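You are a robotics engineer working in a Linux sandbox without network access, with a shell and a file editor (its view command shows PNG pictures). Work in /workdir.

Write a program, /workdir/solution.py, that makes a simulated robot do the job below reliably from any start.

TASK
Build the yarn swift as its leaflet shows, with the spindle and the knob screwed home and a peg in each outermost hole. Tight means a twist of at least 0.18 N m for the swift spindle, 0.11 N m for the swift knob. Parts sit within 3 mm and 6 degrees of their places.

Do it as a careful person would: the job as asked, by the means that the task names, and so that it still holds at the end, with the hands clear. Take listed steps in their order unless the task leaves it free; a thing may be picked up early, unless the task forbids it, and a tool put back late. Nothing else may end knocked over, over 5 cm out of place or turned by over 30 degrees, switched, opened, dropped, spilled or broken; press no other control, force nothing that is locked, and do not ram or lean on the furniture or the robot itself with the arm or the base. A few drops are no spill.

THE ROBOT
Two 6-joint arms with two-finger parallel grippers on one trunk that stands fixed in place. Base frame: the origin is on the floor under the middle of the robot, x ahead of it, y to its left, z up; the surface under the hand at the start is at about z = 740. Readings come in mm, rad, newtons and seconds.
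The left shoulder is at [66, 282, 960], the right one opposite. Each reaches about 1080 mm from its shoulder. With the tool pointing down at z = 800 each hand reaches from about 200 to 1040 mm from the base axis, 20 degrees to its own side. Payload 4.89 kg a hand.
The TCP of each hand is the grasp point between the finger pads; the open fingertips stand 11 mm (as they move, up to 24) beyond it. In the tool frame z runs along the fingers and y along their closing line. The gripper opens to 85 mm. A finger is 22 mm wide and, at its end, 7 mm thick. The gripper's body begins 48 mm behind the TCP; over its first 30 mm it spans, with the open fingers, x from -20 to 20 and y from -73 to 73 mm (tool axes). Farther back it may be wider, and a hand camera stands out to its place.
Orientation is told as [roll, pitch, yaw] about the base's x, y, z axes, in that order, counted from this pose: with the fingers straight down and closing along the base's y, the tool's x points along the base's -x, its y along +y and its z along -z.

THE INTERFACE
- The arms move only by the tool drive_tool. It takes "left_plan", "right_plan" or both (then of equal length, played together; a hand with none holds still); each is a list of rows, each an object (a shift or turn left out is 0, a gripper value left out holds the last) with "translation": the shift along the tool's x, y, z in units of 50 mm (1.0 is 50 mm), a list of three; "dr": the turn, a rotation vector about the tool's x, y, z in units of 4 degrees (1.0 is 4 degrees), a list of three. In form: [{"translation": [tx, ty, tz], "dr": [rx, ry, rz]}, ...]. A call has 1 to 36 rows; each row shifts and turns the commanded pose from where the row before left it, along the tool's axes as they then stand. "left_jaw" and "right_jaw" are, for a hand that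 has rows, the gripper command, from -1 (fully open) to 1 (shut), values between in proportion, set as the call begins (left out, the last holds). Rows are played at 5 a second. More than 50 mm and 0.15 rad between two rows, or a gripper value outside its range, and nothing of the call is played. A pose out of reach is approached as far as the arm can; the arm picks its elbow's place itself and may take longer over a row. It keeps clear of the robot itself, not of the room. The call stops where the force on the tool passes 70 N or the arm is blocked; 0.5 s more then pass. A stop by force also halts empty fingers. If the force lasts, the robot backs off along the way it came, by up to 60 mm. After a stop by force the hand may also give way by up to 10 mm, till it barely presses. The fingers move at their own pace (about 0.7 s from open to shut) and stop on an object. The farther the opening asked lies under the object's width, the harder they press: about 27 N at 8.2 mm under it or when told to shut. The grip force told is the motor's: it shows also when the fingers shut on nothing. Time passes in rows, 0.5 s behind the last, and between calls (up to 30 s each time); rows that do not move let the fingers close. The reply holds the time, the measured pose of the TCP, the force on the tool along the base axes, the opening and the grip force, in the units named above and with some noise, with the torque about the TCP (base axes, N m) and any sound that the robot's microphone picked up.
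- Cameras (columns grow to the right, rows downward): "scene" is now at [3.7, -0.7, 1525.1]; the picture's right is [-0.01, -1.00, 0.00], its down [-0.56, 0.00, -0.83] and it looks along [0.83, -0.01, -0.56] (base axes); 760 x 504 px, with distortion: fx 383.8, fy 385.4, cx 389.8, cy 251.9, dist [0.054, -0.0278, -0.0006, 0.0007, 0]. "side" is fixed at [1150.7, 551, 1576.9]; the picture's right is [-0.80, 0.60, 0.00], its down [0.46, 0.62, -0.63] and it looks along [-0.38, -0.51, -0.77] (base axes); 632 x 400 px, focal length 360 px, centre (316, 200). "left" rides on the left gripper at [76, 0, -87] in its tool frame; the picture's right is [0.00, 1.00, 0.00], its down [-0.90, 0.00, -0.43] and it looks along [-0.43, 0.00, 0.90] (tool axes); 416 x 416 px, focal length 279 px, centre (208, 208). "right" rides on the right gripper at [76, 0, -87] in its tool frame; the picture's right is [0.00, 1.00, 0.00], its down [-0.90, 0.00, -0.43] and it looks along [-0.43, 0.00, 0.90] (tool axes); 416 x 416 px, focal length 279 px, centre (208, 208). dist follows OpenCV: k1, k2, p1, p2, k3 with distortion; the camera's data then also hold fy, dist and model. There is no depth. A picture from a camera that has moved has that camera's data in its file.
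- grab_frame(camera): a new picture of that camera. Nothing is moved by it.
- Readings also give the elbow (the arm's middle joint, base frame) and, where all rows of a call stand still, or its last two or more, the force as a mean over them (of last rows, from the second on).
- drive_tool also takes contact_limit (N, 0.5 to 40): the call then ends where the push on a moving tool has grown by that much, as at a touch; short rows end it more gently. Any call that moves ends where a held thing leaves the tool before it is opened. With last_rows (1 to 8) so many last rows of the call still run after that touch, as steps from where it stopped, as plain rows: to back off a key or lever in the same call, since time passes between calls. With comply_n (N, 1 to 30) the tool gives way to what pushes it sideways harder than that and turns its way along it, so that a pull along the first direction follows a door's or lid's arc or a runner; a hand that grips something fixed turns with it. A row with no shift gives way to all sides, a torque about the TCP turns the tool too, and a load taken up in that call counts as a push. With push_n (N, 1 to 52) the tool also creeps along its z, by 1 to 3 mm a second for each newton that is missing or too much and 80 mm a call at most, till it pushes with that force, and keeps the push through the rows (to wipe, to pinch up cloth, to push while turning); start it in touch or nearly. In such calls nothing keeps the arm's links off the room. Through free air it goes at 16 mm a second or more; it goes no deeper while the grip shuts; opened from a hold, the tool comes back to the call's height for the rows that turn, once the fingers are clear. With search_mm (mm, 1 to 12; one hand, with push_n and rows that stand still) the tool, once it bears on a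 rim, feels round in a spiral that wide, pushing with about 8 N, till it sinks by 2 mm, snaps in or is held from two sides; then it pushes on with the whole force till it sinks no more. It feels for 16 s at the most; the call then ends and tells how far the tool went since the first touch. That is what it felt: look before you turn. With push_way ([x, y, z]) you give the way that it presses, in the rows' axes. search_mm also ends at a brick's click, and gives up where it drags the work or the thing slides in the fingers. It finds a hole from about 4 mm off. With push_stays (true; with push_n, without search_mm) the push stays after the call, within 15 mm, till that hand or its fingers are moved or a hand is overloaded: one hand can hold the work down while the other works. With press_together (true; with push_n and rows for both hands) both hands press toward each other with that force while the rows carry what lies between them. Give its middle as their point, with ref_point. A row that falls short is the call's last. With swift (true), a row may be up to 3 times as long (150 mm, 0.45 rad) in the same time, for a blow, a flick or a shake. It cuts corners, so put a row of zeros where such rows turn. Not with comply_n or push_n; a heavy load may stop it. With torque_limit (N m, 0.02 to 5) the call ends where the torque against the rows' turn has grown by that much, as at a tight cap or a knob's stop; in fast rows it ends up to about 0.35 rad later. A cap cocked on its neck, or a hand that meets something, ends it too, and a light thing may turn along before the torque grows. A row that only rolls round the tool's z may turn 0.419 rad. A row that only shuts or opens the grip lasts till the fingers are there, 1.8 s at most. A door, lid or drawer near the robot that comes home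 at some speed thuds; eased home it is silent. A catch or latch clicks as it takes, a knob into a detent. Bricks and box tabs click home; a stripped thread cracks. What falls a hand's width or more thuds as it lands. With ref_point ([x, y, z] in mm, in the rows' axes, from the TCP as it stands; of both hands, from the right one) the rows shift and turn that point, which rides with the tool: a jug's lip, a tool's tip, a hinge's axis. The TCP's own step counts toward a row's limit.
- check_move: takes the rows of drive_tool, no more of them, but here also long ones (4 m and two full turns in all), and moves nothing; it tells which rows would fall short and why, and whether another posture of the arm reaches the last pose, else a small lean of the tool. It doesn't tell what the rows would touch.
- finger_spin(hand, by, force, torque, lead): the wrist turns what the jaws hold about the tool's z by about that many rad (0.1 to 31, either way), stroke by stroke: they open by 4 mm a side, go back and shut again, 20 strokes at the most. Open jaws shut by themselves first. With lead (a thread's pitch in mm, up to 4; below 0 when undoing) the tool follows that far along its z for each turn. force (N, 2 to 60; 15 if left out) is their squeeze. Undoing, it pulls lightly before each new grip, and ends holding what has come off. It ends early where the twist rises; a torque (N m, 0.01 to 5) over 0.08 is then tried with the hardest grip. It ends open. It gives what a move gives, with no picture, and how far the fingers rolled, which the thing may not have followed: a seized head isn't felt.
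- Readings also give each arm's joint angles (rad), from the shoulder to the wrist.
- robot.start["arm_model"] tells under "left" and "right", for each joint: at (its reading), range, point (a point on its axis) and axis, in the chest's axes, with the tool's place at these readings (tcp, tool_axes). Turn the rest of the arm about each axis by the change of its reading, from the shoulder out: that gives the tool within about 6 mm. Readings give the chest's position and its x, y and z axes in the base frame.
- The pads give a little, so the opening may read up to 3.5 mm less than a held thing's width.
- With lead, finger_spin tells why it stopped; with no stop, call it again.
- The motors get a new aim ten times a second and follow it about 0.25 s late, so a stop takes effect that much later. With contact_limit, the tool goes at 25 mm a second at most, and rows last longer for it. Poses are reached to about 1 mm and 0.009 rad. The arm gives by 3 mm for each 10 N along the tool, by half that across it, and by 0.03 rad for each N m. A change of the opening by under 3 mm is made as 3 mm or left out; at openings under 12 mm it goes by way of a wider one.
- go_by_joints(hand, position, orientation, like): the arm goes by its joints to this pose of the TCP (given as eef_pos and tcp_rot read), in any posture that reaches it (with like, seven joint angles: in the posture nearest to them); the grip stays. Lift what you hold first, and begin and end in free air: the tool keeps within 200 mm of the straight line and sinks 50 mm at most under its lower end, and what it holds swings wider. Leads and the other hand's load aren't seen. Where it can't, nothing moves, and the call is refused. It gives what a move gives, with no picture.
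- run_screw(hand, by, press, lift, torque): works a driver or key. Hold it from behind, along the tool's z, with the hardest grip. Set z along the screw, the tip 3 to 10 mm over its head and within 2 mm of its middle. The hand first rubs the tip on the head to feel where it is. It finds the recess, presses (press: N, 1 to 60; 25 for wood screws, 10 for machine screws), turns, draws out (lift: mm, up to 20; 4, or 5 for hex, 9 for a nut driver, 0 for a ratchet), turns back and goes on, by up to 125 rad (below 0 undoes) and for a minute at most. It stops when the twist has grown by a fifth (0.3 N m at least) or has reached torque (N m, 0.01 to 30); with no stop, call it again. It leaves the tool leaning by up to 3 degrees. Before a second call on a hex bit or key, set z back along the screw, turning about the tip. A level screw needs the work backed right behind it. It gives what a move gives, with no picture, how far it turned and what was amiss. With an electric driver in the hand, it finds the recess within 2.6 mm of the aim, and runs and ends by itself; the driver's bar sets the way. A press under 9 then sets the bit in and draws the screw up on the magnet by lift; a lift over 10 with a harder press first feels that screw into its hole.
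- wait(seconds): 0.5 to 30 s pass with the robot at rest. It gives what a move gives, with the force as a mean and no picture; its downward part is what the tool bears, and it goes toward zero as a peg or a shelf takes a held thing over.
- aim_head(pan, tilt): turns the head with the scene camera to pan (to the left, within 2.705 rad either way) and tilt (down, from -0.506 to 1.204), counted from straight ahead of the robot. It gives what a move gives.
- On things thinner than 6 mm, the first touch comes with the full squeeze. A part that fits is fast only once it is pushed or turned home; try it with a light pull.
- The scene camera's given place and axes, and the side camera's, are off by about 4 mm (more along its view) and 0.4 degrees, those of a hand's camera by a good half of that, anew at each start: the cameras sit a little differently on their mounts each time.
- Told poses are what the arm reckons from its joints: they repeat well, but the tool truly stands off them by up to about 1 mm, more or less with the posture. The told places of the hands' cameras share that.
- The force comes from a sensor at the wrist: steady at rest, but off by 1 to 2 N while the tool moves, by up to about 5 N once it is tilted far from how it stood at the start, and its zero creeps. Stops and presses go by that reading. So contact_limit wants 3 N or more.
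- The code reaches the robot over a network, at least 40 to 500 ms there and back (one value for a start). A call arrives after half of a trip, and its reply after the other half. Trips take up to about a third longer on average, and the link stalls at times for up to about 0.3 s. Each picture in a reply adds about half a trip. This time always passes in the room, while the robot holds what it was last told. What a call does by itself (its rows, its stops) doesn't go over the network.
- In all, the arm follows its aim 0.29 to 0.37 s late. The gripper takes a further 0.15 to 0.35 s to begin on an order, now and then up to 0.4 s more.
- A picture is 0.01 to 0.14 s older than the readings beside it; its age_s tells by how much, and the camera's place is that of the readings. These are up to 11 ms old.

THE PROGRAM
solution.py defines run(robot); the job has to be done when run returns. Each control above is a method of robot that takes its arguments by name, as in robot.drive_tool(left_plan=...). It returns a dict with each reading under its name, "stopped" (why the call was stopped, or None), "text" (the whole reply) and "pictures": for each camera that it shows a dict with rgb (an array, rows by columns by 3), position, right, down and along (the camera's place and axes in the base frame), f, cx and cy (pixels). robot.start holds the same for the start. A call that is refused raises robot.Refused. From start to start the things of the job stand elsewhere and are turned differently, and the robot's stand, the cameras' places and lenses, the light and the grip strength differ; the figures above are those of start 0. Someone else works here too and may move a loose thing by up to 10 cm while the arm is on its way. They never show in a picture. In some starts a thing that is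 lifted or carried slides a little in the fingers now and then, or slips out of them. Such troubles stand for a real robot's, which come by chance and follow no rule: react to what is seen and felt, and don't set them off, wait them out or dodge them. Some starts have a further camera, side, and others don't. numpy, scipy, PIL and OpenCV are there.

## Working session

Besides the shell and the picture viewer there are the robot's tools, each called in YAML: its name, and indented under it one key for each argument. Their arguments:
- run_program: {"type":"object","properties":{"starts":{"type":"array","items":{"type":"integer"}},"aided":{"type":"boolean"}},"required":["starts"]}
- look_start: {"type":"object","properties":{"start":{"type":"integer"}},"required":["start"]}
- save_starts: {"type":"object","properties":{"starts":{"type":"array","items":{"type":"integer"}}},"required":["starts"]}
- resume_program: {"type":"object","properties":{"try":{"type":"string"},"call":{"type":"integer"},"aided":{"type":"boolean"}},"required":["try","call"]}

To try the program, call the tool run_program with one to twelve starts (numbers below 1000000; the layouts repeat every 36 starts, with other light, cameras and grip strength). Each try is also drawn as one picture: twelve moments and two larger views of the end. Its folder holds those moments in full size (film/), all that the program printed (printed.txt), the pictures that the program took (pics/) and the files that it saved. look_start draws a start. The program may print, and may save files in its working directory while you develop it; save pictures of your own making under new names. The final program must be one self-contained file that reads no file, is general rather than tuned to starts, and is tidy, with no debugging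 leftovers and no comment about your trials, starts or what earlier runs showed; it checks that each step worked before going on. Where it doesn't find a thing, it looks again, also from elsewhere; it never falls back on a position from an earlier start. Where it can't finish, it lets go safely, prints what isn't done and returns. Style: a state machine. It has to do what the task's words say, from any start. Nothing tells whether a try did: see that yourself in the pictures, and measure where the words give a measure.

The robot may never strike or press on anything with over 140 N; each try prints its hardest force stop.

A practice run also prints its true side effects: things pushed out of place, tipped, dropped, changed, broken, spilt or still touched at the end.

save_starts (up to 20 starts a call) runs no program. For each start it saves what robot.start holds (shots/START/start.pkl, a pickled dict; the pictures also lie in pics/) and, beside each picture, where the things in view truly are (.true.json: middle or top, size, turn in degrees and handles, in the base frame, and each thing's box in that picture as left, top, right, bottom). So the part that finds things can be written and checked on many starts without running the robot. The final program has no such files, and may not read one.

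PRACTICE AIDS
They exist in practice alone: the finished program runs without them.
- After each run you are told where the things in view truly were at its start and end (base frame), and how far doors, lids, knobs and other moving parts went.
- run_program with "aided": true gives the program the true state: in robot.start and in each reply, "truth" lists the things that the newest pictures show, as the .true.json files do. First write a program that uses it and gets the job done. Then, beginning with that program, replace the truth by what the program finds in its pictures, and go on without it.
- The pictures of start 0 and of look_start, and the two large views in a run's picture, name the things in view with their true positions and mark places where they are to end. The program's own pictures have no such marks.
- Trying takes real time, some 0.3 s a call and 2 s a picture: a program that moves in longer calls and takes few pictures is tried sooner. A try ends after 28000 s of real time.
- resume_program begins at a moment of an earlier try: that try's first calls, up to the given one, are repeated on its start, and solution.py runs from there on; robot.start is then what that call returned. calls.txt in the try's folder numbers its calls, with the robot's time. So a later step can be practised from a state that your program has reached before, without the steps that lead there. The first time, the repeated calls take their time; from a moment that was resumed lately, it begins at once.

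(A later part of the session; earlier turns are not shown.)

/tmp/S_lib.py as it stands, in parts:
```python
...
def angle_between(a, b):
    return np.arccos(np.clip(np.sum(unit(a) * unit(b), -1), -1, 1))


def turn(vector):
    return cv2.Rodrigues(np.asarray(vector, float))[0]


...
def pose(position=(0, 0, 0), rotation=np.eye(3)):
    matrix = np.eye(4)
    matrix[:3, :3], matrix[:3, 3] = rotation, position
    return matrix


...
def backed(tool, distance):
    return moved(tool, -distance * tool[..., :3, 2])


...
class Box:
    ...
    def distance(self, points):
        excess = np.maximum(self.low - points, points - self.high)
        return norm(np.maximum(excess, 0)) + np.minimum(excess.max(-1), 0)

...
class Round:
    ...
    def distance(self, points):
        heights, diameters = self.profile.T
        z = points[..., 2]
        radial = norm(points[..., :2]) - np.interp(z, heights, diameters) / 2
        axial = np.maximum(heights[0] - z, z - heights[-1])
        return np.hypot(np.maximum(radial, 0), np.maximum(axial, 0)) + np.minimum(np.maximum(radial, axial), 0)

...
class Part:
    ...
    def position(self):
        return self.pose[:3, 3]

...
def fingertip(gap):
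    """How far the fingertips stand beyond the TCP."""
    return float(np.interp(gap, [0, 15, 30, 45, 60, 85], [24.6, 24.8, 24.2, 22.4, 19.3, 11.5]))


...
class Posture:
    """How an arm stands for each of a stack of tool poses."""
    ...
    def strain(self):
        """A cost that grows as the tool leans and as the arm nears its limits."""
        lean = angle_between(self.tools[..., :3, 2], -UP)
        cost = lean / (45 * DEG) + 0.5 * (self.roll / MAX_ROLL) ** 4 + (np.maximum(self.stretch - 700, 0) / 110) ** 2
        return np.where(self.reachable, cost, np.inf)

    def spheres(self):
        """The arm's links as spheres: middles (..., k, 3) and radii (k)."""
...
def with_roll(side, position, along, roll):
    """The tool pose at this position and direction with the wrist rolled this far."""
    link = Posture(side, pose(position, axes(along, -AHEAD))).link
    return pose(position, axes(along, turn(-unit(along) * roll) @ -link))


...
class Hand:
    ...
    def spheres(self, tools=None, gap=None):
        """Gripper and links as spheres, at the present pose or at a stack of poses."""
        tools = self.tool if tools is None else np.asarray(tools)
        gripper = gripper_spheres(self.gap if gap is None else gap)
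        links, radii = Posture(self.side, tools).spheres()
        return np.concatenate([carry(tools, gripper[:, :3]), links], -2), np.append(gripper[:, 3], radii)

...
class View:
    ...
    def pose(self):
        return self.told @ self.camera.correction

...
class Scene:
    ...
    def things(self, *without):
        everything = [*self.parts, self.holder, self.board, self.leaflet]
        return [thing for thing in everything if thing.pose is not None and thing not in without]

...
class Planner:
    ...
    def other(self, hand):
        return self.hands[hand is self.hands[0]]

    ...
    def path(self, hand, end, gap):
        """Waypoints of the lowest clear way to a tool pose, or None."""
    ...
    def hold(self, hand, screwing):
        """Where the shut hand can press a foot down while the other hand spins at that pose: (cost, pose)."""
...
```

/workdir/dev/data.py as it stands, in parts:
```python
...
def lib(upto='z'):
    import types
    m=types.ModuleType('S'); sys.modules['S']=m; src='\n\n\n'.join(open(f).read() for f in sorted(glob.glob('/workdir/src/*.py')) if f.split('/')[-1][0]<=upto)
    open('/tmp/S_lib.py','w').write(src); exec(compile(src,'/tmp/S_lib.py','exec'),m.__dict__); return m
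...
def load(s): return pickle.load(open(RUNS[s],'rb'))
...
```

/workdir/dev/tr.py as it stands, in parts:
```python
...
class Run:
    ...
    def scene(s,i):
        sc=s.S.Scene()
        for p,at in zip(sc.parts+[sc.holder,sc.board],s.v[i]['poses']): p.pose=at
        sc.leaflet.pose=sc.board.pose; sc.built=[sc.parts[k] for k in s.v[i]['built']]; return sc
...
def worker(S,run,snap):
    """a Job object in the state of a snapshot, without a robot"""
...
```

```bash
cd /workdir && grep -n -B22 -A14 "forearm" runs/024_start6/trace.txt | cut -c1-260
```

```text
126-[c344 v109 t939 cpu82]   aimed err [-0.2 -0.  -0.1] at [847.3  91.5 849. ]
127-[c345 v109 t942 cpu82]   lower to 839.0: touched False z 838.7
128-[c346 v109 t945 cpu82]   lower to 821.0: touched True z 824.6
129-[c346 v109 t945 cpu82]   came down True -0.4
130-[c352 v111 t955 cpu82]   swift 0.77 [847.5  91.5 758. ] tilt0.0 yaw120.0  | truth-est [-0.5  0.5  0. ] tilt0 yaw120.0 armyaw120.3
131-[c352 v111 t955 cpu82]  height_in_seat washer -1.1  | truth-est [-0.3  0.5  0. ] tilt0 yaw9.0
132-[c352 v111 t955 cpu82] == KNOB
133-[c359 v114 t977 cpu82]  located knob [758.2 -77.9 760. ] tilt0.0 yaw155.0  | truth-est [ 0.8 -1.1 -0. ] tilt0 yaw-108.0
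134-[c359 v114 t977 cpu83]  pick knob left lean0 cost0.6 open47 grip [ 0.   0.  20.4] goal [847.5  91.5 848. ] tilt0.0 yaw165.0
135-[c366 v115 t997 cpu84]  picked gap 31.2
136-[c370 v117 t1002 cpu84]   grip change [-0.5 -0.3 -0.2] [-0.  0.  0.] score 0.64  | truth-est [ 0.3  0.3 -0.3] tilt0 yaw-98.0
137-[c370 v117 t1002 cpu84]   swift 0.65 [847.  92. 758.] tilt0.0 yaw119.6  | truth-est [ 0. -0.  0.] tilt0 yaw120.0 armyaw120.5
138-[c371 v117 t1005 cpu84]   aimed err [-0.2 -0.3  0.1] at [847.  92. 856.]
139-[c372 v117 t1008 cpu84]   lower to 847.0: touched False z 848.5
140-[c373 v117 t1010 cpu84]   lower to 844.0: touched True z 848.5
141-[c373 v117 t1010 cpu84]   came down True 0.5
142-[c374 v117 t1040 cpu84]    spin {'hand': 'left', 'by': 6.283185307179586, 'lead': 1.25, 'torque': 0.17} -> None 6.283 z 868.1
143-[c379 v119 t1049 cpu84]   swift 0.77 [847.1  92.1 758. ] tilt0.0 yaw120.1  | truth-est [-0.1  0.9  0. ] tilt0 yaw120.0 armyaw120.3
144-[c379 v119 t1049 cpu84]  height_in_seat knob -1.2  | truth-est [ 0.  1. -1.] tilt0 yaw-98.0
145-[c379 v119 t1049 cpu84] == TIGHTEN_KNOB
146-[c386 v119 t1072 cpu86]  pressing right [872.5 -13.5 783.3] tilt121.3 yaw-60.2 off [-0.1 -1.3 -2.7]
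147-[c388 v120 t1076 cpu86]   swift 0.84 [847.3  91.8 758. ] tilt0.0 yaw120.1  | truth-est [-0.3  1.2 -0. ] tilt0 yaw120.0 armyaw120.4
148:[c391 v120 t1138 cpu86]    spin {'hand': 'left', 'by': 28, 'lead': 1.25, 'torque': 0.17} -> the arm was blocked (forearm on something outside); the commanded pose is now the measured one 15.184 z 859.9
149-[c392 v120 t1206 cpu86]    spin {'hand': 'left', 'by': 20, 'lead': 1.25, 'torque': 0.17} -> None 15.708 z 861.5
150-[c393 v120 t1230 cpu86]    spin {'hand': 'left', 'by': 14, 'lead': 1.25, 'torque': 0.17} -> the twist at the wrist rose to the torque asked for 0.332 z 862.3
151-[c403 v123 t1254 cpu87]   swift 0.65 [848.1  92.5 758. ] tilt0.0 yaw120.9  | truth-est [-0.1  0.5  0. ] tilt0 yaw121.0 armyaw121.1
152-[c403 v123 t1254 cpu87]  height_in_seat knob -0.2  | truth-est [-0.1  0.5 -5.8] tilt0 yaw-92.0
153-[c403 v123 t1254 cpu87] == PEGS
154-[c408 v125 t1269 cpu88]  located peg [ 907.1 -271.3  806.5] tilt0.0 yaw-2.8  | truth-est [-0.1 -1.7 -0.5] tilt0 yaw-88.0
155-[c408 v125 t1269 cpu89]  pick peg right lean-30 cost1.6 open30 grip [ 6.   0.  21.2] goal [768.1 225.2 856.5] tilt0.0 yaw31.1
156-[c414 v126 t1284 cpu89]  picked gap 13.5
157-[c418 v128 t1294 cpu89]   grip change [-0.   0.3 -0. ] [-0.1  0.   0.1] score 0.84  | truth-est [ 0.5 -1.5  0.6] tilt0 yaw-55.0
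158-[c418 v128 t1294 cpu89]   swift 0.82 [845.6  94.7 757.9] tilt0.0 yaw121.0  | truth-est [ 2.4 -1.7  0.1] tilt0 yaw121.0 armyaw120.9
159-[c421 v128 t1299 cpu89]   aimed err [-0.6 -0.4  0.3] at [767.  226.9 873.8]
160-[c422 v128 t1302 cpu89]   lower to 863.8: touched False z 864.2
161-[c423 v128 t1305 cpu89]   lower to 851.8: touched False z 851.7
162-[c423 v128 t1305 cpu89]   came down True -4.2
```

```bash
cd /workdir && cat src/b_parts.py; cat dev/data.py | head -40
```

```text
# --------------------------------------------------------------------------
# The parts
# --------------------------------------------------------------------------

TABLE_TOP = 740.0
BOARD_SIZE = np.array([360.0, 760.0, 9.0])
BOARD_TOP = TABLE_TOP + BOARD_SIZE[2]
PEG_RADIUS = 155.0
HOLDER_FLOOR = 8.0  # how high the pegs stand in their holder


class Shape:
    """Convex bodies with their colours, and rims as (middle, outward z, diameter; below 0 for no hole).

    A bar lies along x with its notch towards +z; a round part has its upper end towards +z.
    """

    def __init__(self, bodies, rims=(), size=None, band=None):
        self.bodies, self.rims, self.size, self.band = bodies, rims, size, band
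        self.is_bar = size is not None
        self.colour = bodies[0][1]
        self.surface = np.vstack([body.surface() for body, _ in bodies])
        self.radius = norm(self.surface).max()
        self.middle = UP * (np.mean(band[:2]) if band else 0)

    def distance(self, points):
        return np.min([body.distance(points) for body, _ in self.bodies], axis=0)

    def marks(self, eye):
        """What an eye sees within the outline: (kind, points, directions along the edge).

        An "inner" edge has to show; at a "blank", where the other face has one, none may.
        """
        marks = [("inner" if diameter > 0 else "blank", np.add(middle, ring(abs(diameter) / 2, 0, 10)),
                  np.cross(ring(1, 0, 10), UP) * side)
                 for middle, side, diameter in self.rims if side * unit(eye - middle)[2] > 0.5]
        if self.is_bar and abs(unit(eye)[2]) > 0.5:
            _, width, height = self.size
            points = grid((-width / 2 - 0.3, width / 2 + 0.3), np.linspace(-0.35, 0.35, 10) * width,
                          [np.sign(eye[2]) * height / 2])
            marks.append(("inner" if eye[2] > 0 else "blank", points, -np.sign(points[:, :1]) * LEFT))
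        return [(kind, *(np.vstack([mark[i] for mark in marks if mark[0] == kind]) for i in (1, 2)))
                for kind in sorted({mark[0] for mark in marks})]


def bar(length, width, height, colour, bore, other_holes=(), insert=None):
    l, w, h, notch = length / 2, width / 2, height / 2, width / 2 + 0.3
    bodies = [Box((-notch, -w, -h), (notch, w, 0)), Box((-l, -w, -h), (-notch, w, h)), Box((notch, -w, -h), (l, w, h))]
    rims = [((0, 0, 0), 1, insert or bore), ((0, 0, -h), -1, bore)]
    rims += [((x, 0, side * h), side, 9.6) for x in other_holes for side in (1, -1)]
    return Shape([(body, colour) for body in bodies], rims, size=np.array([length, width, height], float))


SWIFT_FOOT = bar(240, 40, 18, "red", 6.4, insert=12.4)
CROSS_FOOT = bar(240, 40, 18, "red", 6.4)
ARM = bar(340, 30, 16, "pale", 8.6, (-PEG_RADIUS, -125, -95, 95, 125, PEG_RADIUS))
# band: the stretch of a round part that is gripped, as (from, to, diameter)
WASHER = Shape([(Round((-4, 34.8), (-3.4, 36), (3.4, 36), (4, 34.8)), "white")],
               [((0, 0, 4), 1, 8.8), ((0, 0, -4), -1, 8.8)], band=(-3.5, 3.5, 36))
KNOB = Shape([(Round((-7.3, 21.3), (-3, 31.4), (7.8, 31.4), (13.3, 21.5)), "yellow"),
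              (Round((-11, 21.3), (-4, 21.3)), "yellow")],
             [((0, 0, -11), -1, 8.0), ((0, 0, 13.3), 1, -8.0)], band=(-3, 7.8, 31.4))
SPINDLE = Shape([(Round((-29.4, 24.5), (-26.4, 29.5), (-2, 29.5), (0.3, 26.5)), "red"),
                 (Round((-44, 4.4), (-43, 5.3), (-29, 5.3)), "steel"),
                 (Round((0, 7.7), (43.5, 7.7), (45, 6)), "steel")], band=(-27, -2, 29.5))
PEG = Shape([(Round((-35.5, 13.4), (25.5, 13.4), (33, 10.7)), "brown"),
             (Round((33, 10.7), (42, 15.3), (48, 14.3), (49.5, 8)), "brown"),
             (Round((-49.5, 7.6), (-48.5, 8.8), (-35, 8.8)), "brown")], band=(-33, 24, 13.7))
HOLDER = Shape([(Box((-125, -24, -11), (125, 24, 11)), "green")], [((-100, 0, 11), 1, 6.6)])
BOARD = Shape([(Box(-BOARD_SIZE / 2, BOARD_SIZE / 2), "green")])
# The room that the leaflet, which leans back behind the board, may take up.
LEAFLET = Shape([(Box((x, -290, 0), (460, 290, top)), "white")
                 for x, top in ((215, 40), (235, 90), (260, 150), (290, 210), (320, 280))])


class Part:
    def __init__(self, name, shape, at=None):
        self.name, self.shape, self.pose = name, shape, at
        self.misses = []  # the places at which a close look has not found it
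        self.seat = None  # the seat to which it was last brought

    @property
    def position(self):
        return self.pose[:3, 3]

    @property
    def axis(self):
        return self.pose[:3, 2]

    @property
    def middle(self):
        """The middle of the stretch that is gripped."""
        return carry(self.pose, self.shape.middle[None])[0]

    @property
    def lengthwise(self):
        return self.pose[:3, 0 if self.shape.is_bar else 2]

    def distance(self, points):
        return self.shape.distance((points - self.position) @ self.pose[:3, :3])


def clearance(points, radii, parts, limit=60.0):
    """The least room between spheres (..., k, 3) and the table or these parts, up to limit."""
    radii = np.broadcast_to(radii, points.shape[:-1])
    room = np.minimum(points[..., 2] - TABLE_TOP - radii, limit)
    for part in parts:
        corners = carry(part.pose, part.shape.surface)
        reach = (radii + limit)[..., None]
        near = np.all((points > corners.min(0) - reach) & (points < corners.max(0) + reach), -1)
        if near.any():
            room[near] = np.minimum(room[near], part.distance(points[near]) - radii[near])
    return room.min(-1)
import pickle,glob,sys,numpy as np
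sys.path.insert(0,'/workdir')
def lib(upto='z'):
    import types
    m=types.ModuleType('S'); sys.modules['S']=m; src='\n\n\n'.join(open(f).read() for f in sorted(glob.glob('/workdir/src/*.py')) if f.split('/')[-1][0]<=upto)
    open('/tmp/S_lib.py','w').write(src); exec(compile(src,'/tmp/S_lib.py','exec'),m.__dict__); return m
RUNS={int(f.split('start')[1].split('/')[0]):f for f in sorted(glob.glob('/workdir/runs/01[78]_*/data.pkl'))}
def load(s): return pickle.load(open(RUNS[s],'rb'))
def true_parts(S,truth):
    out=[]
    sh={'swift foot':S.SWIFT_FOOT,'cross foot':S.CROSS_FOOT,'nylon washer':S.WASHER,'swift arm':S.ARM,'yarn peg':S.PEG,'swift spindle':S.SPINDLE,'swift knob':S.KNOB,'peg holder':S.HOLDER,'yarn swift project board':S.BOARD}
    for t in truth:
        if t['name'] not in sh: continue
        s=sh[t['name']]; yaw=t['yaw']+(90 if s in(S.HOLDER,S.BOARD) and (s is S.BOARD or t['size'][0]<100) else 0)
        p=S.Part(t['name'],s,S.pose(t['centre'],S.turn(S.UP*yaw*S.DEG)@S.turn(S.AHEAD*t['tilt']*S.DEG))); p.tilt=t['tilt']; out.append(p)
    return out
class FH:
    def __init__(s,tool,gap): s.tool,s.gap,s.held=tool,gap,None
def views(S,d,board):
    cams={c:S.Camera() for c in('left','right','scene')}; V=[]
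    for v in d['views']:
        w=S.View(v['pic'],cams[v['cam']],board,FH(v['tool'],v['gap']) if v['cam']!='scene' else None); w.tag=v['tag']; w.cam=v['cam']; V.append(w)
    return V,cams
def draw(S,view,parts,others=(),sc=2,reach=2):
    import cv2
    im=view.rgb.copy(); im[view.clear==0]*=0.6; im[view.clear==0,2]+=40
    im=cv2.resize(im.clip(0,255).astype(np.uint8),None,fx=sc,fy=sc,interpolation=cv2.INTER_CUBIC)
    for p in parts:
        m=S.Match(view,[p],[o for o in list(others)+list(parts) if o is not p and o.pose is not None],reach)
        if not m.size: continue
        px=view.project(m.points)[0]
        for a,pl,e in zip(px,m.plain,m.errors()):
            f=lambda q:tuple(int(round(((c+.5)*sc-.5)*8)) for c in q)
            good=pl>0.3 and abs(e)<1.5
            cv2.circle(im,f(a),8,(0,255,255) if good else (255,0,255),-1,cv2.LINE_AA,3)
    return im
def sheet(ims,cols,out='m'):
    import cv2
    ims=list(ims)
    while len(ims)%cols: ims.append(ims[0]*0)
```

```bash
cd /workdir && export OMP_NUM_THREADS=1 OPENBLAS_NUM_THREADS=1 && cat > /tmp/hold6.py <<'EOF'
import sys; sys.path.insert(0,'/workdir/dev')
import data, tr, numpy as np, pickle
np.set_printoptions(precision=1,suppress=True,linewidth=170)
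S=data.lib()
d=pickle.load(open('/workdir/runs/024_start6/trace.pkl','rb'))
for st,part,depth in (('TIGHTEN_SPINDLE','spindle',24),('TIGHTEN_KNOB','knob',6)):
    sn=[s for s in d['snaps'] if s['state']==st][0]
    j=tr.worker(S,None,sn); sc=j.scene; p=getattr(sc,part)
    for hand in j.hands:
        tool=S.with_roll(hand.side,np.append(sc.foot.position[:2],p.position[2]-depth+S.fingertip(p.shape.band[2])),-S.UP,0.0)
        o=j.planner.other(hand)
        c,press=j.planner.hold(o,tool)
        print(st,'spin',hand.name,'cost',c)
        if press is None: continue
        print(' press',press[:3,3],'z',press[:3,2].round(2)*100)
        m,r=S.Posture(o.side,press).spheres()
        if st=='TIGHTEN_KNOB':
          for a,b in zip(m,r):
            ds={t.name:float(t.distance(a[None])[0]-b) for t in sc.things()}
            k=min(ds,key=ds.get); print('   ',a,b,k,round(ds[k],1))
print([ (t.name,t.position) for t in sc.things()])
EOF
python /tmp/hold6.py
```

```text
TIGHTEN_SPINDLE spin left cost 1.3698670298190345
 press [749.8  33.6 792.1] z [ 61.  36. -71.]
TIGHTEN_SPINDLE spin right cost 1.503632048824006
 press [744.1  48.8 792.1] z [ 68. -18. -71.]
TIGHTEN_KNOB spin left cost 2.998156791190209
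 press [872.6 -12.2 786. ] z [ 73.  43. -53.]
    [ 213.8 -241.2 1046.5] 62.0 board 474.0
    [ 260.7 -228.9 1068.1] 62.0 board 448.8
    [ 307.7 -216.6 1089.8] 62.0 board 427.7
    [ 354.6 -204.3 1111.4] 62.0 board 411.5
    [ 401.5 -192.  1133. ] 62.0 board 400.5
    [ 435.5 -321.6 1133. ] 62.0 board 383.0
    [ 465.6 -313.7 1095.2] 48.0 board 349.1
    [ 495.7 -305.8 1057.3] 48.0 board 301.5
    [ 525.8 -297.9 1019.5] 48.0 board 254.0
    [ 555.9 -290.   981.7] 48.0 board 206.9
    [ 586.1 -282.1  943.8] 48.0 board 160.4
    [ 616.2 -274.2  906. ] 48.0 board 115.0
    [ 646.3 -266.3  868.1] 48.0 peg holder 71.1
    [ 676.4 -258.5  830.3] 62.0 peg holder 8.9
    [ 676.4 -258.5  830.3] 62.0 peg holder 8.9
    [ 663.4 -208.8  830.3] 48.0 board 33.3
    [ 650.3 -159.1  830.3] 48.0 board 33.7
    [ 637.3 -109.4  830.3] 48.0 board 36.0
    [ 642.4 -128.8  830.3] 48.0 board 34.9
    [ 668.7 -121.9  872.2] 48.0 board 75.2
    [ 695.  -115.   914.2] 48.0 arm 95.5
    [ 695.  -115.   914.2] 48.0 arm 95.5
    [ 684.  -121.4  922.1] 48.0 arm 106.8
TIGHTEN_KNOB spin right cost 3.2791874584904086
 press [739.5  63.4 786. ] z [ 60. -60. -53.]
    [ 214.9  262.5 1079.6] 62.0 board 488.7
    [ 258.4  256.3 1109.5] 62.0 board 474.2
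    [ 301.9  250.1 1139.4] 62.0 board 464.7
    [ 345.4  243.9 1169.3] 62.0 board 460.3
    [ 388.8  237.7 1199.2] 62.0 board 461.3
    [ 407.8  370.3 1199.2] 62.0 board 451.3
    [ 425.8  367.7 1153.7] 48.0 board 416.8
    [ 443.9  365.2 1108.2] 48.0 board 368.4
    [ 461.9  362.6 1062.8] 48.0 board 320.1
    [ 480.   360.  1017.3] 48.0 board 272.0
    [498.1 357.4 971.8] 48.0 board 224.3
    [516.1 354.8 926.3] 48.0 board 177.0
    [534.2 352.3 880.8] 48.0 board 130.5
    [552.2 349.7 835.4] 62.0 board 71.9
    [552.2 349.7 835.4] 62.0 board 71.9
    [545.  298.8 835.4] 48.0 board 91.9
    [537.7 248.  835.4] 48.0 board 98.0
    [530.4 197.1 835.4] 48.0 board 104.3
    [533.3 217.  835.4] 48.0 board 101.8
    [563.7 212.7 874.8] 48.0 board 107.9
    [594.2 208.3 914.2] 48.0 board 128.3
    [594.2 208.3 914.2] 48.0 board 128.3
    [585.2 217.3 922.1] 48.0 board 139.0
[('swift foot', array([847.1,  92.1, 758. ])), ('cross foot', array([847.1,  92.1, 758. ])), ('arm', array([847.1,  92.1, 813. ])), ('arm', array([847.1,  92.1, 813. ])), ('peg', array([ 790.5, -270.6,  806.5])), ('peg', array([ 890.1, -269.6,  806.5])), ('peg', array([ 840.5, -270.2,  806.5])), ('peg', array([ 940.1, -269.1,  806.5])), ('spindle', array([847.1,  92.1, 796.5])), ('washer', array([847.1,  92.1, 825. ])), ('washer', array([847.1,  92.1, 801. ])), ('knob', array([847.1,  92.1, 846.8])), ('peg holder', array([ 840.3, -269.9,  760. ])), ('board', array([837.1,  62.5, 744.5])), ('leaflet', array([837.1,  62.5, 744.5]))]
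```

```bash
cd /workdir && cp solution.py /tmp/solution_033.py && rm -rf /tmp/src_033 && cp -r src /tmp/src_033 && cat > solution.py <<'EOF'
import pickle
import numpy as np
def run(robot):
    s = robot.start
    print({k: s[k] for k in s if k.startswith('right') or k.startswith('chest')})
    r = robot.aim_head(pan=-0.3, tilt=0.8)
    print(r['text'])
    robot.grab_frame(camera='scene')
    try: robot.grab_frame(camera='side')
    except robot.Refused as e: print(e)
    robot.grab_frame(camera='left')
    pickle.dump({k: v for k, v in s.items() if k != 'pictures'}, open('s.pkl', 'wb'))
EOF
```

```text
(no output)
```

resume_program:
  try: "033_start150"
  call: 268

```text
start 150: the program ran to its end; ended at 825 s after 4 calls; force stops 0; side effects: swift base is still touched; picture: runs/034_start150/film.png
truly, at the start (base frame, mm): swift foot middle [833.0, -8.0, 758.0], turned 137.0 degrees; cross foot middle [841.0, -192.0, 758.0], turned 1.0 degrees; nylon washer middle [694.0, 208.0, 753.0], turned -35.0 degrees; nylon washer middle [912.0, 260.0, 753.0], turned 19.0 degrees; swift arm middle [835.0, 318.0, 757.0], turned 1.0 degrees; swift arm middle [834.0, 393.0, 757.0], turned 1.0 degrees; yarn peg middle [791.0, -272.0, 806.0], turned -89.0 degrees; yarn peg middle [841.0, -272.0, 806.0], turned -89.0 degrees; yarn peg middle [891.0, -271.0, 806.0], turned -89.0 degrees; yarn peg middle [941.0, -270.0, 806.0], turned -89.0 degrees; swift spindle middle [691.0, 15.0, 764.0], turned 90.0 degrees; swift knob middle [701.0, 99.0, 760.0], turned -91.0 degrees; peg holder middle [841.0, -272.0, 760.0], turned -89.0 degrees
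truly, at the end (base frame, mm): swift foot middle [850.0, 92.0, 758.0], turned 120.0 degrees; cross foot middle [850.0, 92.0, 758.0], turned 31.0 degrees; nylon washer middle [850.0, 92.0, 825.0], turned 14.0 degrees; swift arm middle [850.0, 92.0, 813.0], turned -59.0 degrees; swift arm middle [850.0, 92.0, 813.0], turned 31.0 degrees; yarn peg middle [792.0, -272.0, 806.0], turned -89.0 degrees; yarn peg middle [842.0, -271.0, 806.0], turned -89.0 degrees; yarn peg middle [892.0, -271.0, 806.0], turned -89.0 degrees; yarn peg middle [942.0, -270.0, 806.0], turned -89.0 degrees; swift spindle middle [850.0, 92.0, 796.0], turned 78.0 degrees; swift knob middle [850.0, 92.0, 847.0], turned -93.0 degrees; yarn swift project board middle [838.0, 64.0, 744.0], turned -89.0 degrees; peg holder middle [842.0, -271.0, 760.0], turned -89.0 degrees; yarn swift leaflet middle [1177.0, 63.0, 873.0], turned -96.0 degrees
{'right_eef_pos': [874.7, -12.5, 784.6], 'right_tcp_rot': [-1.013, 0.005, 2.089], 'right_wrist_force': [-1.5, 0.1, 0.3], 'right_wrist_torque': [-0.04, -0.01, -0.07], 'right_finger_gap': 0.0, 'right_gripper_force': 32.1, 'right_joint angles': [0.258, 1.157, 0.0, 1.293, 3.447, 1.353, -1.716], 'right_elbow': [435.1, -314.1, 1130.9], "right joints allow a turn about the tool's z of": [4.712, -1.222], 'chest position': [-0.1, -0.0, 959.9], 'chest axes': [[1.0, 0.0, 0.0], [0.0, 1.0, 0.0], [0.0, 0.0, 1.0]]}
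time: 822.7
left_eef_pos: [478.8, 399.8, 1019.2]
left_tcp_rot: [-0.002, -0.003, 0.002]
left_wrist_force: [0.2, 0.4, -0.4]
left_wrist_torque: [-0.07, 0.01, 0.0]
left_finger_gap: 85.2
left_gripper_force: 0.1
left_joint angles: [-0.279, -0.183, 0.0, 2.058, 1.876, 1.569, -0.278]
left_elbow: [-13.1, 392.2, 1378.1]
right_eef_pos: [874.8, -12.4, 784.8]
right_tcp_rot: [-1.013, 0.005, 2.089]
right_wrist_force: [-0.6, 0.3, 0.7]
right_wrist_torque: [-0.04, 0.03, -0.04]
right_finger_gap: 0.0
right_gripper_force: 31.9
right_joint angles: [0.258, 1.157, 0.0, 1.293, 3.447, 1.353, -1.716]
right_elbow: [435.1, -314.1, 1130.9]
chest position: [-0.1, -0.0, 959.9]
chest axes: [[1.0, 0.0, 0.0], [0.0, 1.0, 0.0], [0.0, 0.0, 1.0]]
head pan, tilt: [-0.3, 0.799]
```

```bash
cd /workdir && cp /tmp/solution_033.py solution.py && ls runs/034_start150 runs/034_start150/pics && python - <<'EOF'
import cv2,glob
f=sorted(glob.glob('/workdir/runs/034_start150/pics/*scene.png'))[-1]
im=cv2.imread(f); im=cv2.resize(im[100:400,200:620],None,fx=3,fy=3,interpolation=cv2.INTER_CUBIC); cv2.imwrite('/workdir/view/m.png',im)
import pickle
s=pickle.load(open('/workdir/runs/034_start150/s.pkl','rb')); print(s.keys())
print(pickle.load(open('/workdir/shots/200/start.pkl','rb'))['arm_model']['right'])
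EOF
```

```text
runs/034_start150:
calls.txt
film
film.png
pics
printed.txt
s.pkl
solution.py

runs/034_start150/pics:
315_scene.json
315_scene.png
316_side.json
316_side.png
317_left.json
317_left.png
dict_keys(['stopped', 'text', 'time', 'left_eef_pos', 'left_tcp_rot', 'left_wrist_force', 'left_wrist_torque', 'left_finger_gap', 'left_gripper_force', 'left_joint angles', 'left_elbow', 'right_eef_pos', 'right_tcp_rot', 'right_wrist_force', 'right_wrist_torque', 'right_finger_gap', 'right_gripper_force', 'right_joint angles', 'right_elbow', "right joints allow a turn about the tool's z of", 'chest position', 'chest axes', 'head pan, tilt', 'stopped in row 7 (right hand)', 'arm_model'])
{'at': [0.17174, 0.1864, 0.0, 1.4933, 1.67988, 1.5708, 0.17174], 'range': [[-2.96706, 2.96706], [-1.65806, 1.95477], [0.0, 0.0], [0.03491, 2.86234], [-1.15192, 4.76475], [-2.96706, 2.96706], [-3.05433, 3.05433]], 'point': [[60.0, -420.0, 0.0], [36.4, -284.0, 0.0], [36.4, -284.0, 0.0], [136.4, -399.6, 417.6], [520.4, -333.1, 375.0], [498.7, -207.9, 375.0], [597.2, -190.8, 275.0]], 'axis': [[0.0, 0.0, 1.0], [-0.1709, 0.9853, 0.0], [0.0, 0.0, 0.0], [-0.1709, 0.9853, 0.0], [0.1709, -0.9853, 0.0], [-0.9853, -0.1709, -0.0001], [0.0001, 0.0001, -1.0]], 'slides': [False, False, False, False, False, False, False], 'tcp': [597.2, -190.8, 133.0], 'tool_axes': [[-1.0, 0.0, -0.0001], [0.0, 1.0, 0.0001], [0.0001, 0.0001, -1.0]]}
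```

View /workdir/view/m.png

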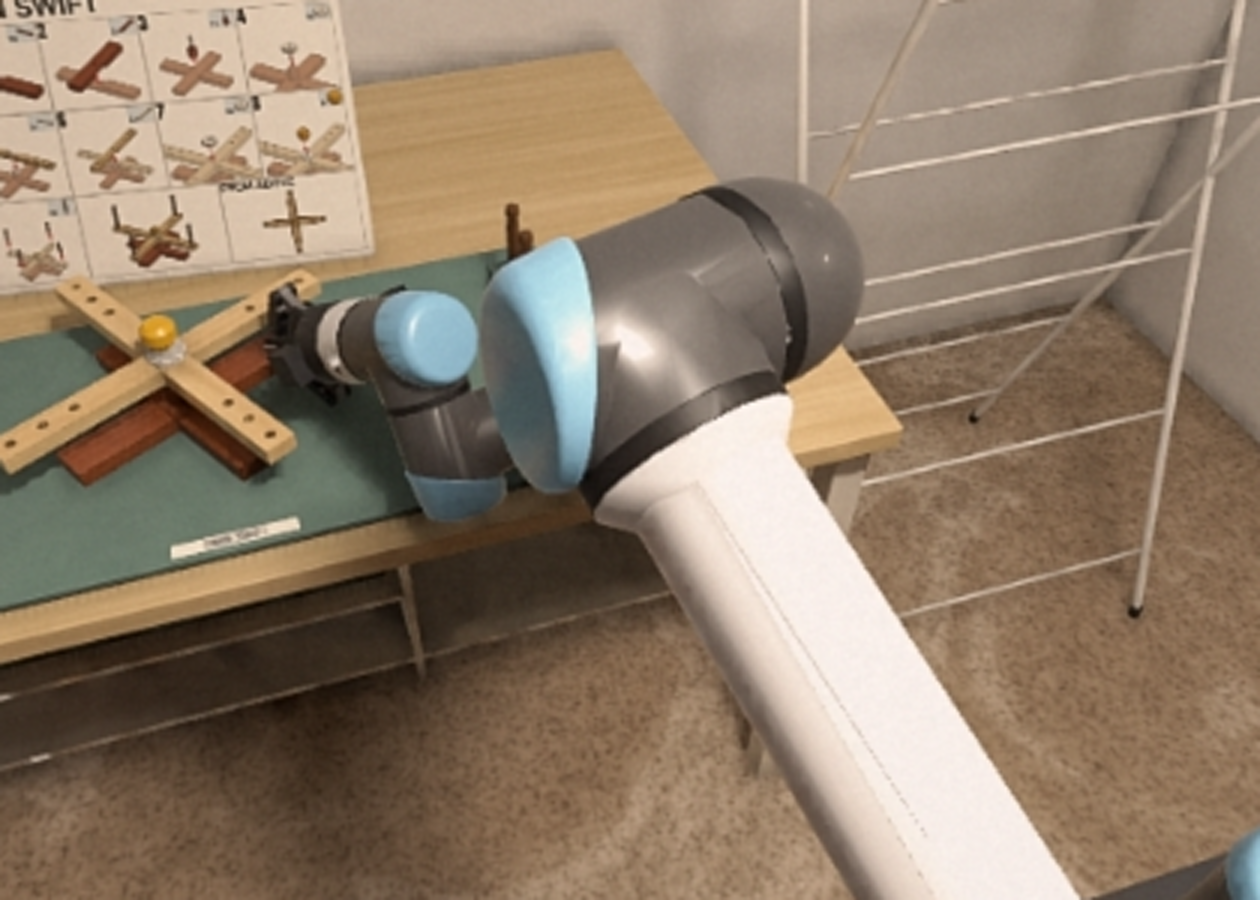

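```bash
cd /workdir && export OMP_NUM_THREADS=1 && python - <<'EOF'
import cv2,glob,json,pickle,sys,numpy as np
sys.path.insert(0,'dev'); import data
S=data.lib()
np.set_printoptions(precision=1,suppress=True,linewidth=170)
s=pickle.load(open('/workdir/runs/034_start150/s.pkl','rb'))
print(s['stopped']); print(s['arm_model']['right'])
am=s['arm_model']['right']; q=np.array(s['right_joint angles']); P=np.array(am['point'],float); A=np.array(am['axis'],float); tcp=np.array(am['tcp'],float)
for i in range(7):
    if not A[i].any(): continue
    R=S.turn(A[i]*(q[i]-am['at'][i]))
    P[i+1:]=(P[i+1:]-P[i])@R.T+P[i]; A[i+1:]=A[i+1:]@R.T; tcp=R@(tcp-P[i])+P[i]
print(P+[0,0,960]); print(A*100); print(tcp+[0,0,960])
tool=S.pose(s['right_eef_pos'],S.Rotation.from_euler('xyz',s['right_tcp_rot']).as_matrix()@S.TOOL_DOWN)
print(S.Posture(-1,tool).spheres()[0][[5,13,17,20]])
im=cv2.imread('runs/034_start150/pics/316_side.png'); j=json.load(open('runs/034_start150/pics/316_side.json')); print(j)
def pr(p):
    d=np.array(p)-j['position']; z=d@j['along']; return np.array([j['cx']+j['f']*(d@j['right'])/z, j['cy']+j['f']*(d@j['down'])/z])
c=pr(P[4]+[0,0,960]); print(c)
x,y=c.astype(int); x0=max(x-110,0); y0=max(y-80,0)
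cv2.imwrite('view/m.png',cv2.resize(im[y0:y0+180,x0:x0+240],None,fx=5,fy=5,interpolation=cv2.INTER_CUBIC))
EOF
```

```text
stopped in row 7 (right hand): the force on the tool changed by as much as was asked; the commanded pose now lies on the row's line, as far along as the tool got
{'at': [0.00628, 0.13265, 0.0, 1.56556, 1.69786, 1.57097, 0.00681], 'range': [[-2.96706, 2.96706], [-1.65806, 1.95477], [0.0, 0.0], [0.03491, 2.86234], [-1.15192, 4.76475], [-2.96706, 2.96706], [-3.05433, 3.05433]], 'point': [[60.0, -420.0, 0.0], [59.1, -282.0, 0.0], [59.1, -282.0, 0.0], [116.2, -412.6, 421.3], [505.0, -410.2, 371.4], [504.2, -283.2, 371.4], [604.2, -282.6, 271.4]], 'axis': [[0.0, 0.0, 1.0], [-0.0063, 1.0, 0.0], [0.0, 0.0, 0.0], [-0.0063, 1.0, 0.0], [0.0063, -1.0, 0.0], [-1.0, -0.0063, 0.0005], [-0.0005, -0.0001, -1.0]], 'slides': [False, False, False, False, False, False, False], 'tcp': [604.1, -282.6, 129.3], 'tool_axes': [[-1.0, 0.0004, 0.0005], [0.0004, 1.0, -0.0001], [-0.0005, -0.0001, -1.0]]}
[[  60.  -420.   960. ]
 [  24.8 -286.6  960. ]
 [  24.8 -286.6  960. ]
 [ 434.5 -313.9 1130.8]
 [ 676.2 -250.2  828.9]
 [ 643.7 -127.4  828.9]
 [ 770.   -71.7  859.9]]
[[  0.    0.  100. ]
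 [-25.5  96.7   0. ]
 [  0.    0.    0. ]
 [-25.5  96.7   0. ]
 [ 25.5 -96.7  -0. ]
 [-52.5 -13.9 -84. ]
 [ 73.8  41.8 -53. ]]
[874.8 -12.3 784.5]
[[ 436.3 -320.7 1130.8]
 [ 677.8 -257.   828.7]
 [ 638.5 -108.   828.7]
 [ 696.  -113.6  912.7]]
{'position': [783.8, -592.1, 1525.6], 'right': [0.9998, -0.0176, 0.0], 'down': [-0.013, -0.7404, -0.6721], 'along': [0.0118, 0.672, -0.7405], 'f': 488.3, 'cx': 316.0, 'cy': 200.0, 'age_s': 0.048}
[241.5 342. ]
```

View /workdir/view/m.png

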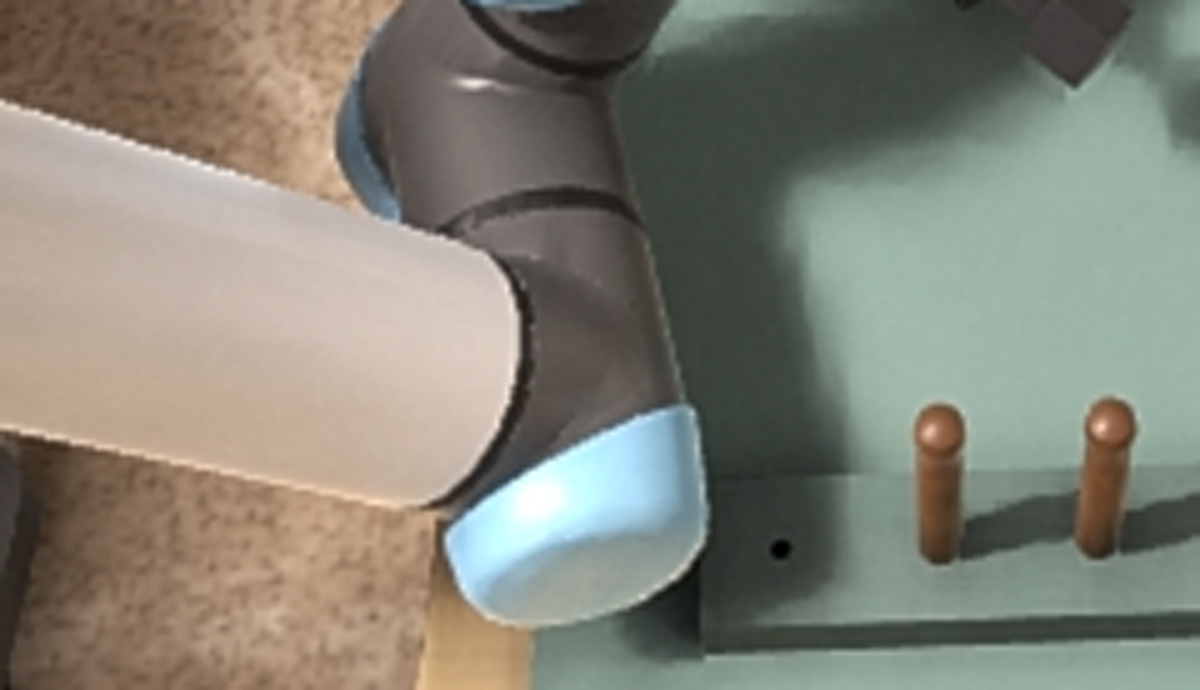

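```bash
cd /workdir && export OMP_NUM_THREADS=1 OPENBLAS_NUM_THREADS=1 && cat > dev/t_hold.py <<'EOF'
import sys,glob; sys.path.insert(0,'/workdir/dev')
import data, tr, numpy as np, pickle
np.set_printoptions(precision=0,suppress=True,linewidth=170)
S=data.lib()
runs={}
for f in sorted(glob.glob('/workdir/runs/0[23][24678]_start*/trace.pkl')):
    if f.split('/')[-2][:3] in ('024','026','027','028','032'): runs[f.split('/')[-2]]=f
print(len(runs), sorted({int(k.split('start')[1])%36 for k in runs}))
for name,f in runs.items():
    d=pickle.load(open(f,'rb')); out=[]
    for st,part,depth in (('TIGHTEN_SPINDLE','spindle',24),('TIGHTEN_KNOB','knob',6)):
        sn=[s for s in d['snaps'] if s['state']==st]
        if not sn: continue
        j=tr.worker(S,None,sn[0]); sc=j.scene; p=getattr(sc,part); opts=[]
        for hand in j.hands:
            tool=S.with_roll(hand.side,np.append(sc.foot.position[:2],p.position[2]-depth+S.fingertip(p.shape.band[2])),-S.UP,0.0)
            o=j.planner.other(hand); c,press=j.planner.hold(o,tool)
            opts.append((c+float(S.Posture(hand.side,S.backed(tool,S.APPROACH)).strain()),o,press))
        c,o,press=min(opts,key=S.first)
        if not np.isfinite(c): out.append('NONE'); continue
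        m,r=S.Posture(o.side,press).spheres()
        dist=np.min([t.distance(m) for t in sc.things()]+[m[:,2]-740],0)
        n=len(m)
        out.append(f"{o.name[0]} c{c:.1f}/{max(x[0] for x in opts):.1f} lean{S.angle_between(press[:3,2],-S.UP)/S.DEG:.0f} shaft{dist[6:13].min():.0f} end{dist[13]:.0f} w1 {dist[15:18].min():.0f} w2 {dist[18:].min():.0f}")
    print(name.ljust(14),' | '.join(x.ljust(62) for x in out))
EOF
time python dev/t_hold.py
```

```text
60 [0, 1, 2, 3, 4, 5, 6, 7, 8, 9, 10, 11, 12, 13, 14, 15, 16, 17, 18, 19, 20, 21, 22, 23, 24, 25, 26, 27, 28, 29, 30, 31, 32, 33, 34, 35]
024_start0     r c1.4/1.6 lean45 shaft202 end158 w1 158 w2 158                | r c3.0/3.1 lean52 shaft160 end114 w1 109 w2 120               
024_start11    r c1.4/1.9 lean45 shaft196 end153 w1 153 w2 153                | r c3.0/3.7 lean58 shaft133 end89 w1 89 w2 89                  
024_start13    r c1.4/inf lean45 shaft195 end154 w1 154 w2 154                | r c2.9/inf lean58 shaft128 end90 w1 90 w2 90                  
024_start14    r c1.5/inf lean52 shaft163 end121 w1 121 w2 121                | r c3.2/inf lean58 shaft137 end96 w1 96 w2 96                  
024_start2     r c1.4/inf lean45 shaft193 end153 w1 155 w2 155                | r c3.0/inf lean58 shaft126 end90 w1 90 w2 90                  
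024_start29    r c1.5/inf lean45 shaft182 end140 w1 149 w2 154                | r c3.2/inf lean58 shaft135 end97 w1 97 w2 97                  
024_start3     l c1.4/1.4 lean45 shaft206 end159 w1 159 w2 159                | r c3.0/3.0 lean58 shaft138 end91 w1 91 w2 91                  
024_start5     r c1.4/1.5 lean45 shaft203 end158 w1 158 w2 158                | r c2.9/3.2 lean58 shaft136 end91 w1 91 w2 91                  
024_start6     r c1.6/inf lean45 shaft193 end153 w1 153 w2 153                | r c3.4/inf lean58 shaft119 end71 w1 81 w2 83                  
024_start7     r c1.4/inf lean45 shaft174 end133 w1 148 w2 155                | r c3.0/inf lean58 shaft120 end81 w1 86 w2 90                  
024_start8     l c1.4/1.6 lean45 shaft202 end157 w1 157 w2 157                | l c3.1/3.2 lean58 shaft135 end91 w1 91 w2 91                  
024_start9     r c1.4/2.1 lean45 shaft196 end156 w1 156 w2 156                | r c3.0/3.8 lean58 shaft133 end90 w1 90 w2 90                  
026_start40    r c1.4/1.6 lean45 shaft198 end153 w1 153 w2 153                | r c3.1/3.3 lean58 shaft135 end89 w1 89 w2 89                  
026_start54    l c1.4/2.3 lean45 shaft195 end153 w1 153 w2 153                | l c3.0/inf lean58 shaft129 end89 w1 89 w2 89                  
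026_start56    r c1.5/inf lean45 shaft205 end166 w1 166 w2 166                | r c3.1/inf lean58 shaft136 end95 w1 95 w2 95                  
026_start58    r c1.4/2.2 lean45 shaft197 end155 w1 155 w2 155                | r c3.0/3.9 lean58 shaft131 end90 w1 90 w2 90                  
026_start60    r c1.4/inf lean45 shaft198 end154 w1 152 w2 157               
026_start61    r c1.4/1.5 lean45 shaft203 end158 w1 158 w2 158                | r c3.0/3.1 lean58 shaft136 end91 w1 91 w2 91                  
026_start62    l c1.4/2.1 lean45 shaft196 end154 w1 154 w2 154                | l c3.0/3.9 lean58 shaft132 end90 w1 90 w2 90                  
026_start64    l c1.5/2.1 lean45 shaft196 end153 w1 153 w2 153                | l c3.2/4.1 lean58 shaft131 end89 w1 89 w2 89                  
026_start66    l c1.4/1.5 lean45 shaft203 end158 w1 158 w2 158                | l c3.0/3.1 lean58 shaft137 end91 w1 91 w2 91                  
026_start67    r c1.4/2.0 lean45 shaft196 end153 w1 153 w2 153                | r c3.0/3.9 lean58 shaft132 end88 w1 90 w2 90                  
026_start68    r c1.4/inf lean45 shaft196 end155 w1 155 w2 155                | r c3.0/inf lean58 shaft130 end90 w1 90 w2 90                  
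026_start69    l c1.4/1.5 lean45 shaft205 end160 w1 160 w2 160                | l c3.1/3.1 lean58 shaft137 end91 w1 91 w2 91                  
027_start60    r c1.5/inf lean52 shaft158 end121 w1 121 w2 121                | r c3.1/inf lean58 shaft129 end85 w1 92 w2 93                  
027_start70    r c1.5/1.6 lean45 shaft200 end159 w1 159 w2 159                | r c3.3/3.3 lean58 shaft136 end92 w1 92 w2 92                  
027_start71    r c1.8/inf lean45 shaft197 end159 w1 159 w2 159                | r c3.5/inf lean58 shaft132 end91 w1 91 w2 91                  
027_start73    l c1.4/1.5 lean45 shaft200 end153 w1 153 w2 153                | l c3.2/3.2 lean58 shaft115 end81 w1 91 w2 91                  
027_start76    r c1.4/1.4 lean45 shaft202 end158 w1 158 w2 158                | r c3.0/3.1 lean58 shaft137 end91 w1 91 w2 91                  
027_start82    r c1.4/1.4 lean45 shaft204 end158 w1 158 w2 158                | l c3.0/3.0 lean58 shaft140 end93 w1 93 w2 93                  
027_start84    r c1.4/2.3 lean45 shaft198 end156 w1 156 w2 156                | r c3.0/inf lean58 shaft131 end90 w1 90 w2 90                  
027_start87    r c1.6/inf lean52 shaft165 end122 w1 125 w2 125                | r c3.0/inf lean58 shaft132 end93 w1 93 w2 93                  
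027_start88    r c1.4/inf lean45 shaft192 end154 w1 154 w2 154                | r c3.0/inf lean58 shaft125 end90 w1 90 w2 90                  
027_start89    r c1.4/1.7 lean45 shaft197 end154 w1 154 w2 154                | r c2.8/3.5 lean58 shaft134 end90 w1 90 w2 90                  
027_start91    r c1.5/1.6 lean45 shaft204 end163 w1 163 w2 163                | r c3.1/3.3 lean58 shaft138 end93 w1 93 w2 93                  
027_start93    r c1.4/1.9 lean45 shaft196 end153 w1 153 w2 153                | r c3.0/3.9 lean58 shaft133 end86 w1 90 w2 90                  
028_start102   l c1.4/1.5 lean45 shaft203 end158 w1 158 w2 158                | l c2.9/3.1 lean58 shaft136 end91 w1 91 w2 91                  
028_start103   r c1.4/2.0 lean45 shaft196 end153 w1 153 w2 153                | r c3.0/3.9 lean58 shaft132 end90 w1 89 w2 90                  
028_start104   r c1.4/2.4 lean45 shaft197 end155 w1 155 w2 155                | r c3.0/inf lean58 shaft131 end90 w1 90 w2 90                  
028_start105   l c1.4/1.5 lean45 shaft204 end160 w1 160 w2 160                | r c3.1/3.1 lean58 shaft138 end92 w1 92 w2 92                  
028_start111   l c1.4/1.4 lean45 shaft206 end159 w1 159 w2 159                | l c3.0/3.0 lean58 shaft138 end91 w1 91 w2 91                  
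028_start113   
028_start116   l c1.4/1.6 lean45 shaft202 end157 w1 157 w2 157                | l c3.1/3.3 lean58 shaft135 end91 w1 91 w2 91                  
028_start117   r c1.4/2.1 lean45 shaft196 end155 w1 155 w2 155                | r c3.0/3.9 lean58 shaft132 end90 w1 90 w2 90                  
028_start119   r c1.4/1.9 lean45 shaft196 end153 w1 153 w2 153                | r c3.0/3.7 lean58 shaft118 end78 w1 90 w2 91                  
028_start73    l c1.5/1.5 lean45 shaft200 end153 w1 153 w2 153                | l c3.2/3.2 lean58 shaft137 end89 w1 89 w2 89                  
028_start93    r c1.4/1.9 lean45 shaft196 end153 w1 153 w2 153                | r c3.0/3.9 lean58 shaft130 end90 w1 90 w2 90                  
028_start99    r c1.4/inf lean45 shaft194 end155 w1 155 w2 155                | r c3.0/inf lean52 shaft120 end72 w1 83 w2 121                 
032_start113   r c1.4/1.5 lean45 shaft204 end158 w1 158 w2 158                | r c3.0/3.1 lean58 shaft136 end91 w1 91 w2 91                  
032_start120   r c1.4/2.3 lean45 shaft198 end156 w1 156 w2 156                | r c3.0/inf lean58 shaft131 end90 w1 90 w2 90                  
032_start121   r c1.4/inf lean45 shaft195 end154 w1 154 w2 154                | r c3.0/inf lean58 shaft129 end92 w1 79 w2 83                  
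032_start122   r c1.5/inf lean52 shaft163 end121 w1 121 w2 121                | r c3.3/inf lean58 shaft136 end93 w1 93 w2 93                  
032_start123   r c1.5/inf lean45 shaft198 end162 w1 162 w2 162                | r c3.1/inf lean58 shaft133 end93 w1 93 w2 93                  
032_start125   r c1.4/1.7 lean45 shaft197 end154 w1 154 w2 154                | r c3.0/3.5 lean58 shaft134 end90 w1 90 w2 90                  
032_start126   l c1.4/2.3 lean45 shaft195 end153 w1 153 w2 153                | l c3.1/inf lean58 shaft129 end89 w1 89 w2 89                  
032_start128   r c1.5/inf lean45 shaft205 end166 w1 166 w2 166                | r c3.1/inf lean58 shaft136 end95 w1 95 w2 95                  
032_start130   r c1.4/2.2 lean45 shaft197 end155 w1 155 w2 155                | r c3.0/4.0 lean58 shaft131 end90 w1 90 w2 90                  
032_start131   r c1.4/1.6 lean45 shaft203 end158 w1 158 w2 158                | r c3.0/3.3 lean58 shaft135 end91 w1 91 w2 91                  
032_start133   r c1.4/1.5 lean45 shaft204 end158 w1 158 w2 158                | r c3.0/3.1 lean58 shaft136 end91 w1 91 w2 91                  
032_start137   r c1.5/inf lean45 shaft181 end139 w1 127 w2 142                | r c3.2/inf lean58 shaft135 end97 w1 97 w2 97                  
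real	4m13.487s
user	4m12.186s
sys	0m1.010s
```

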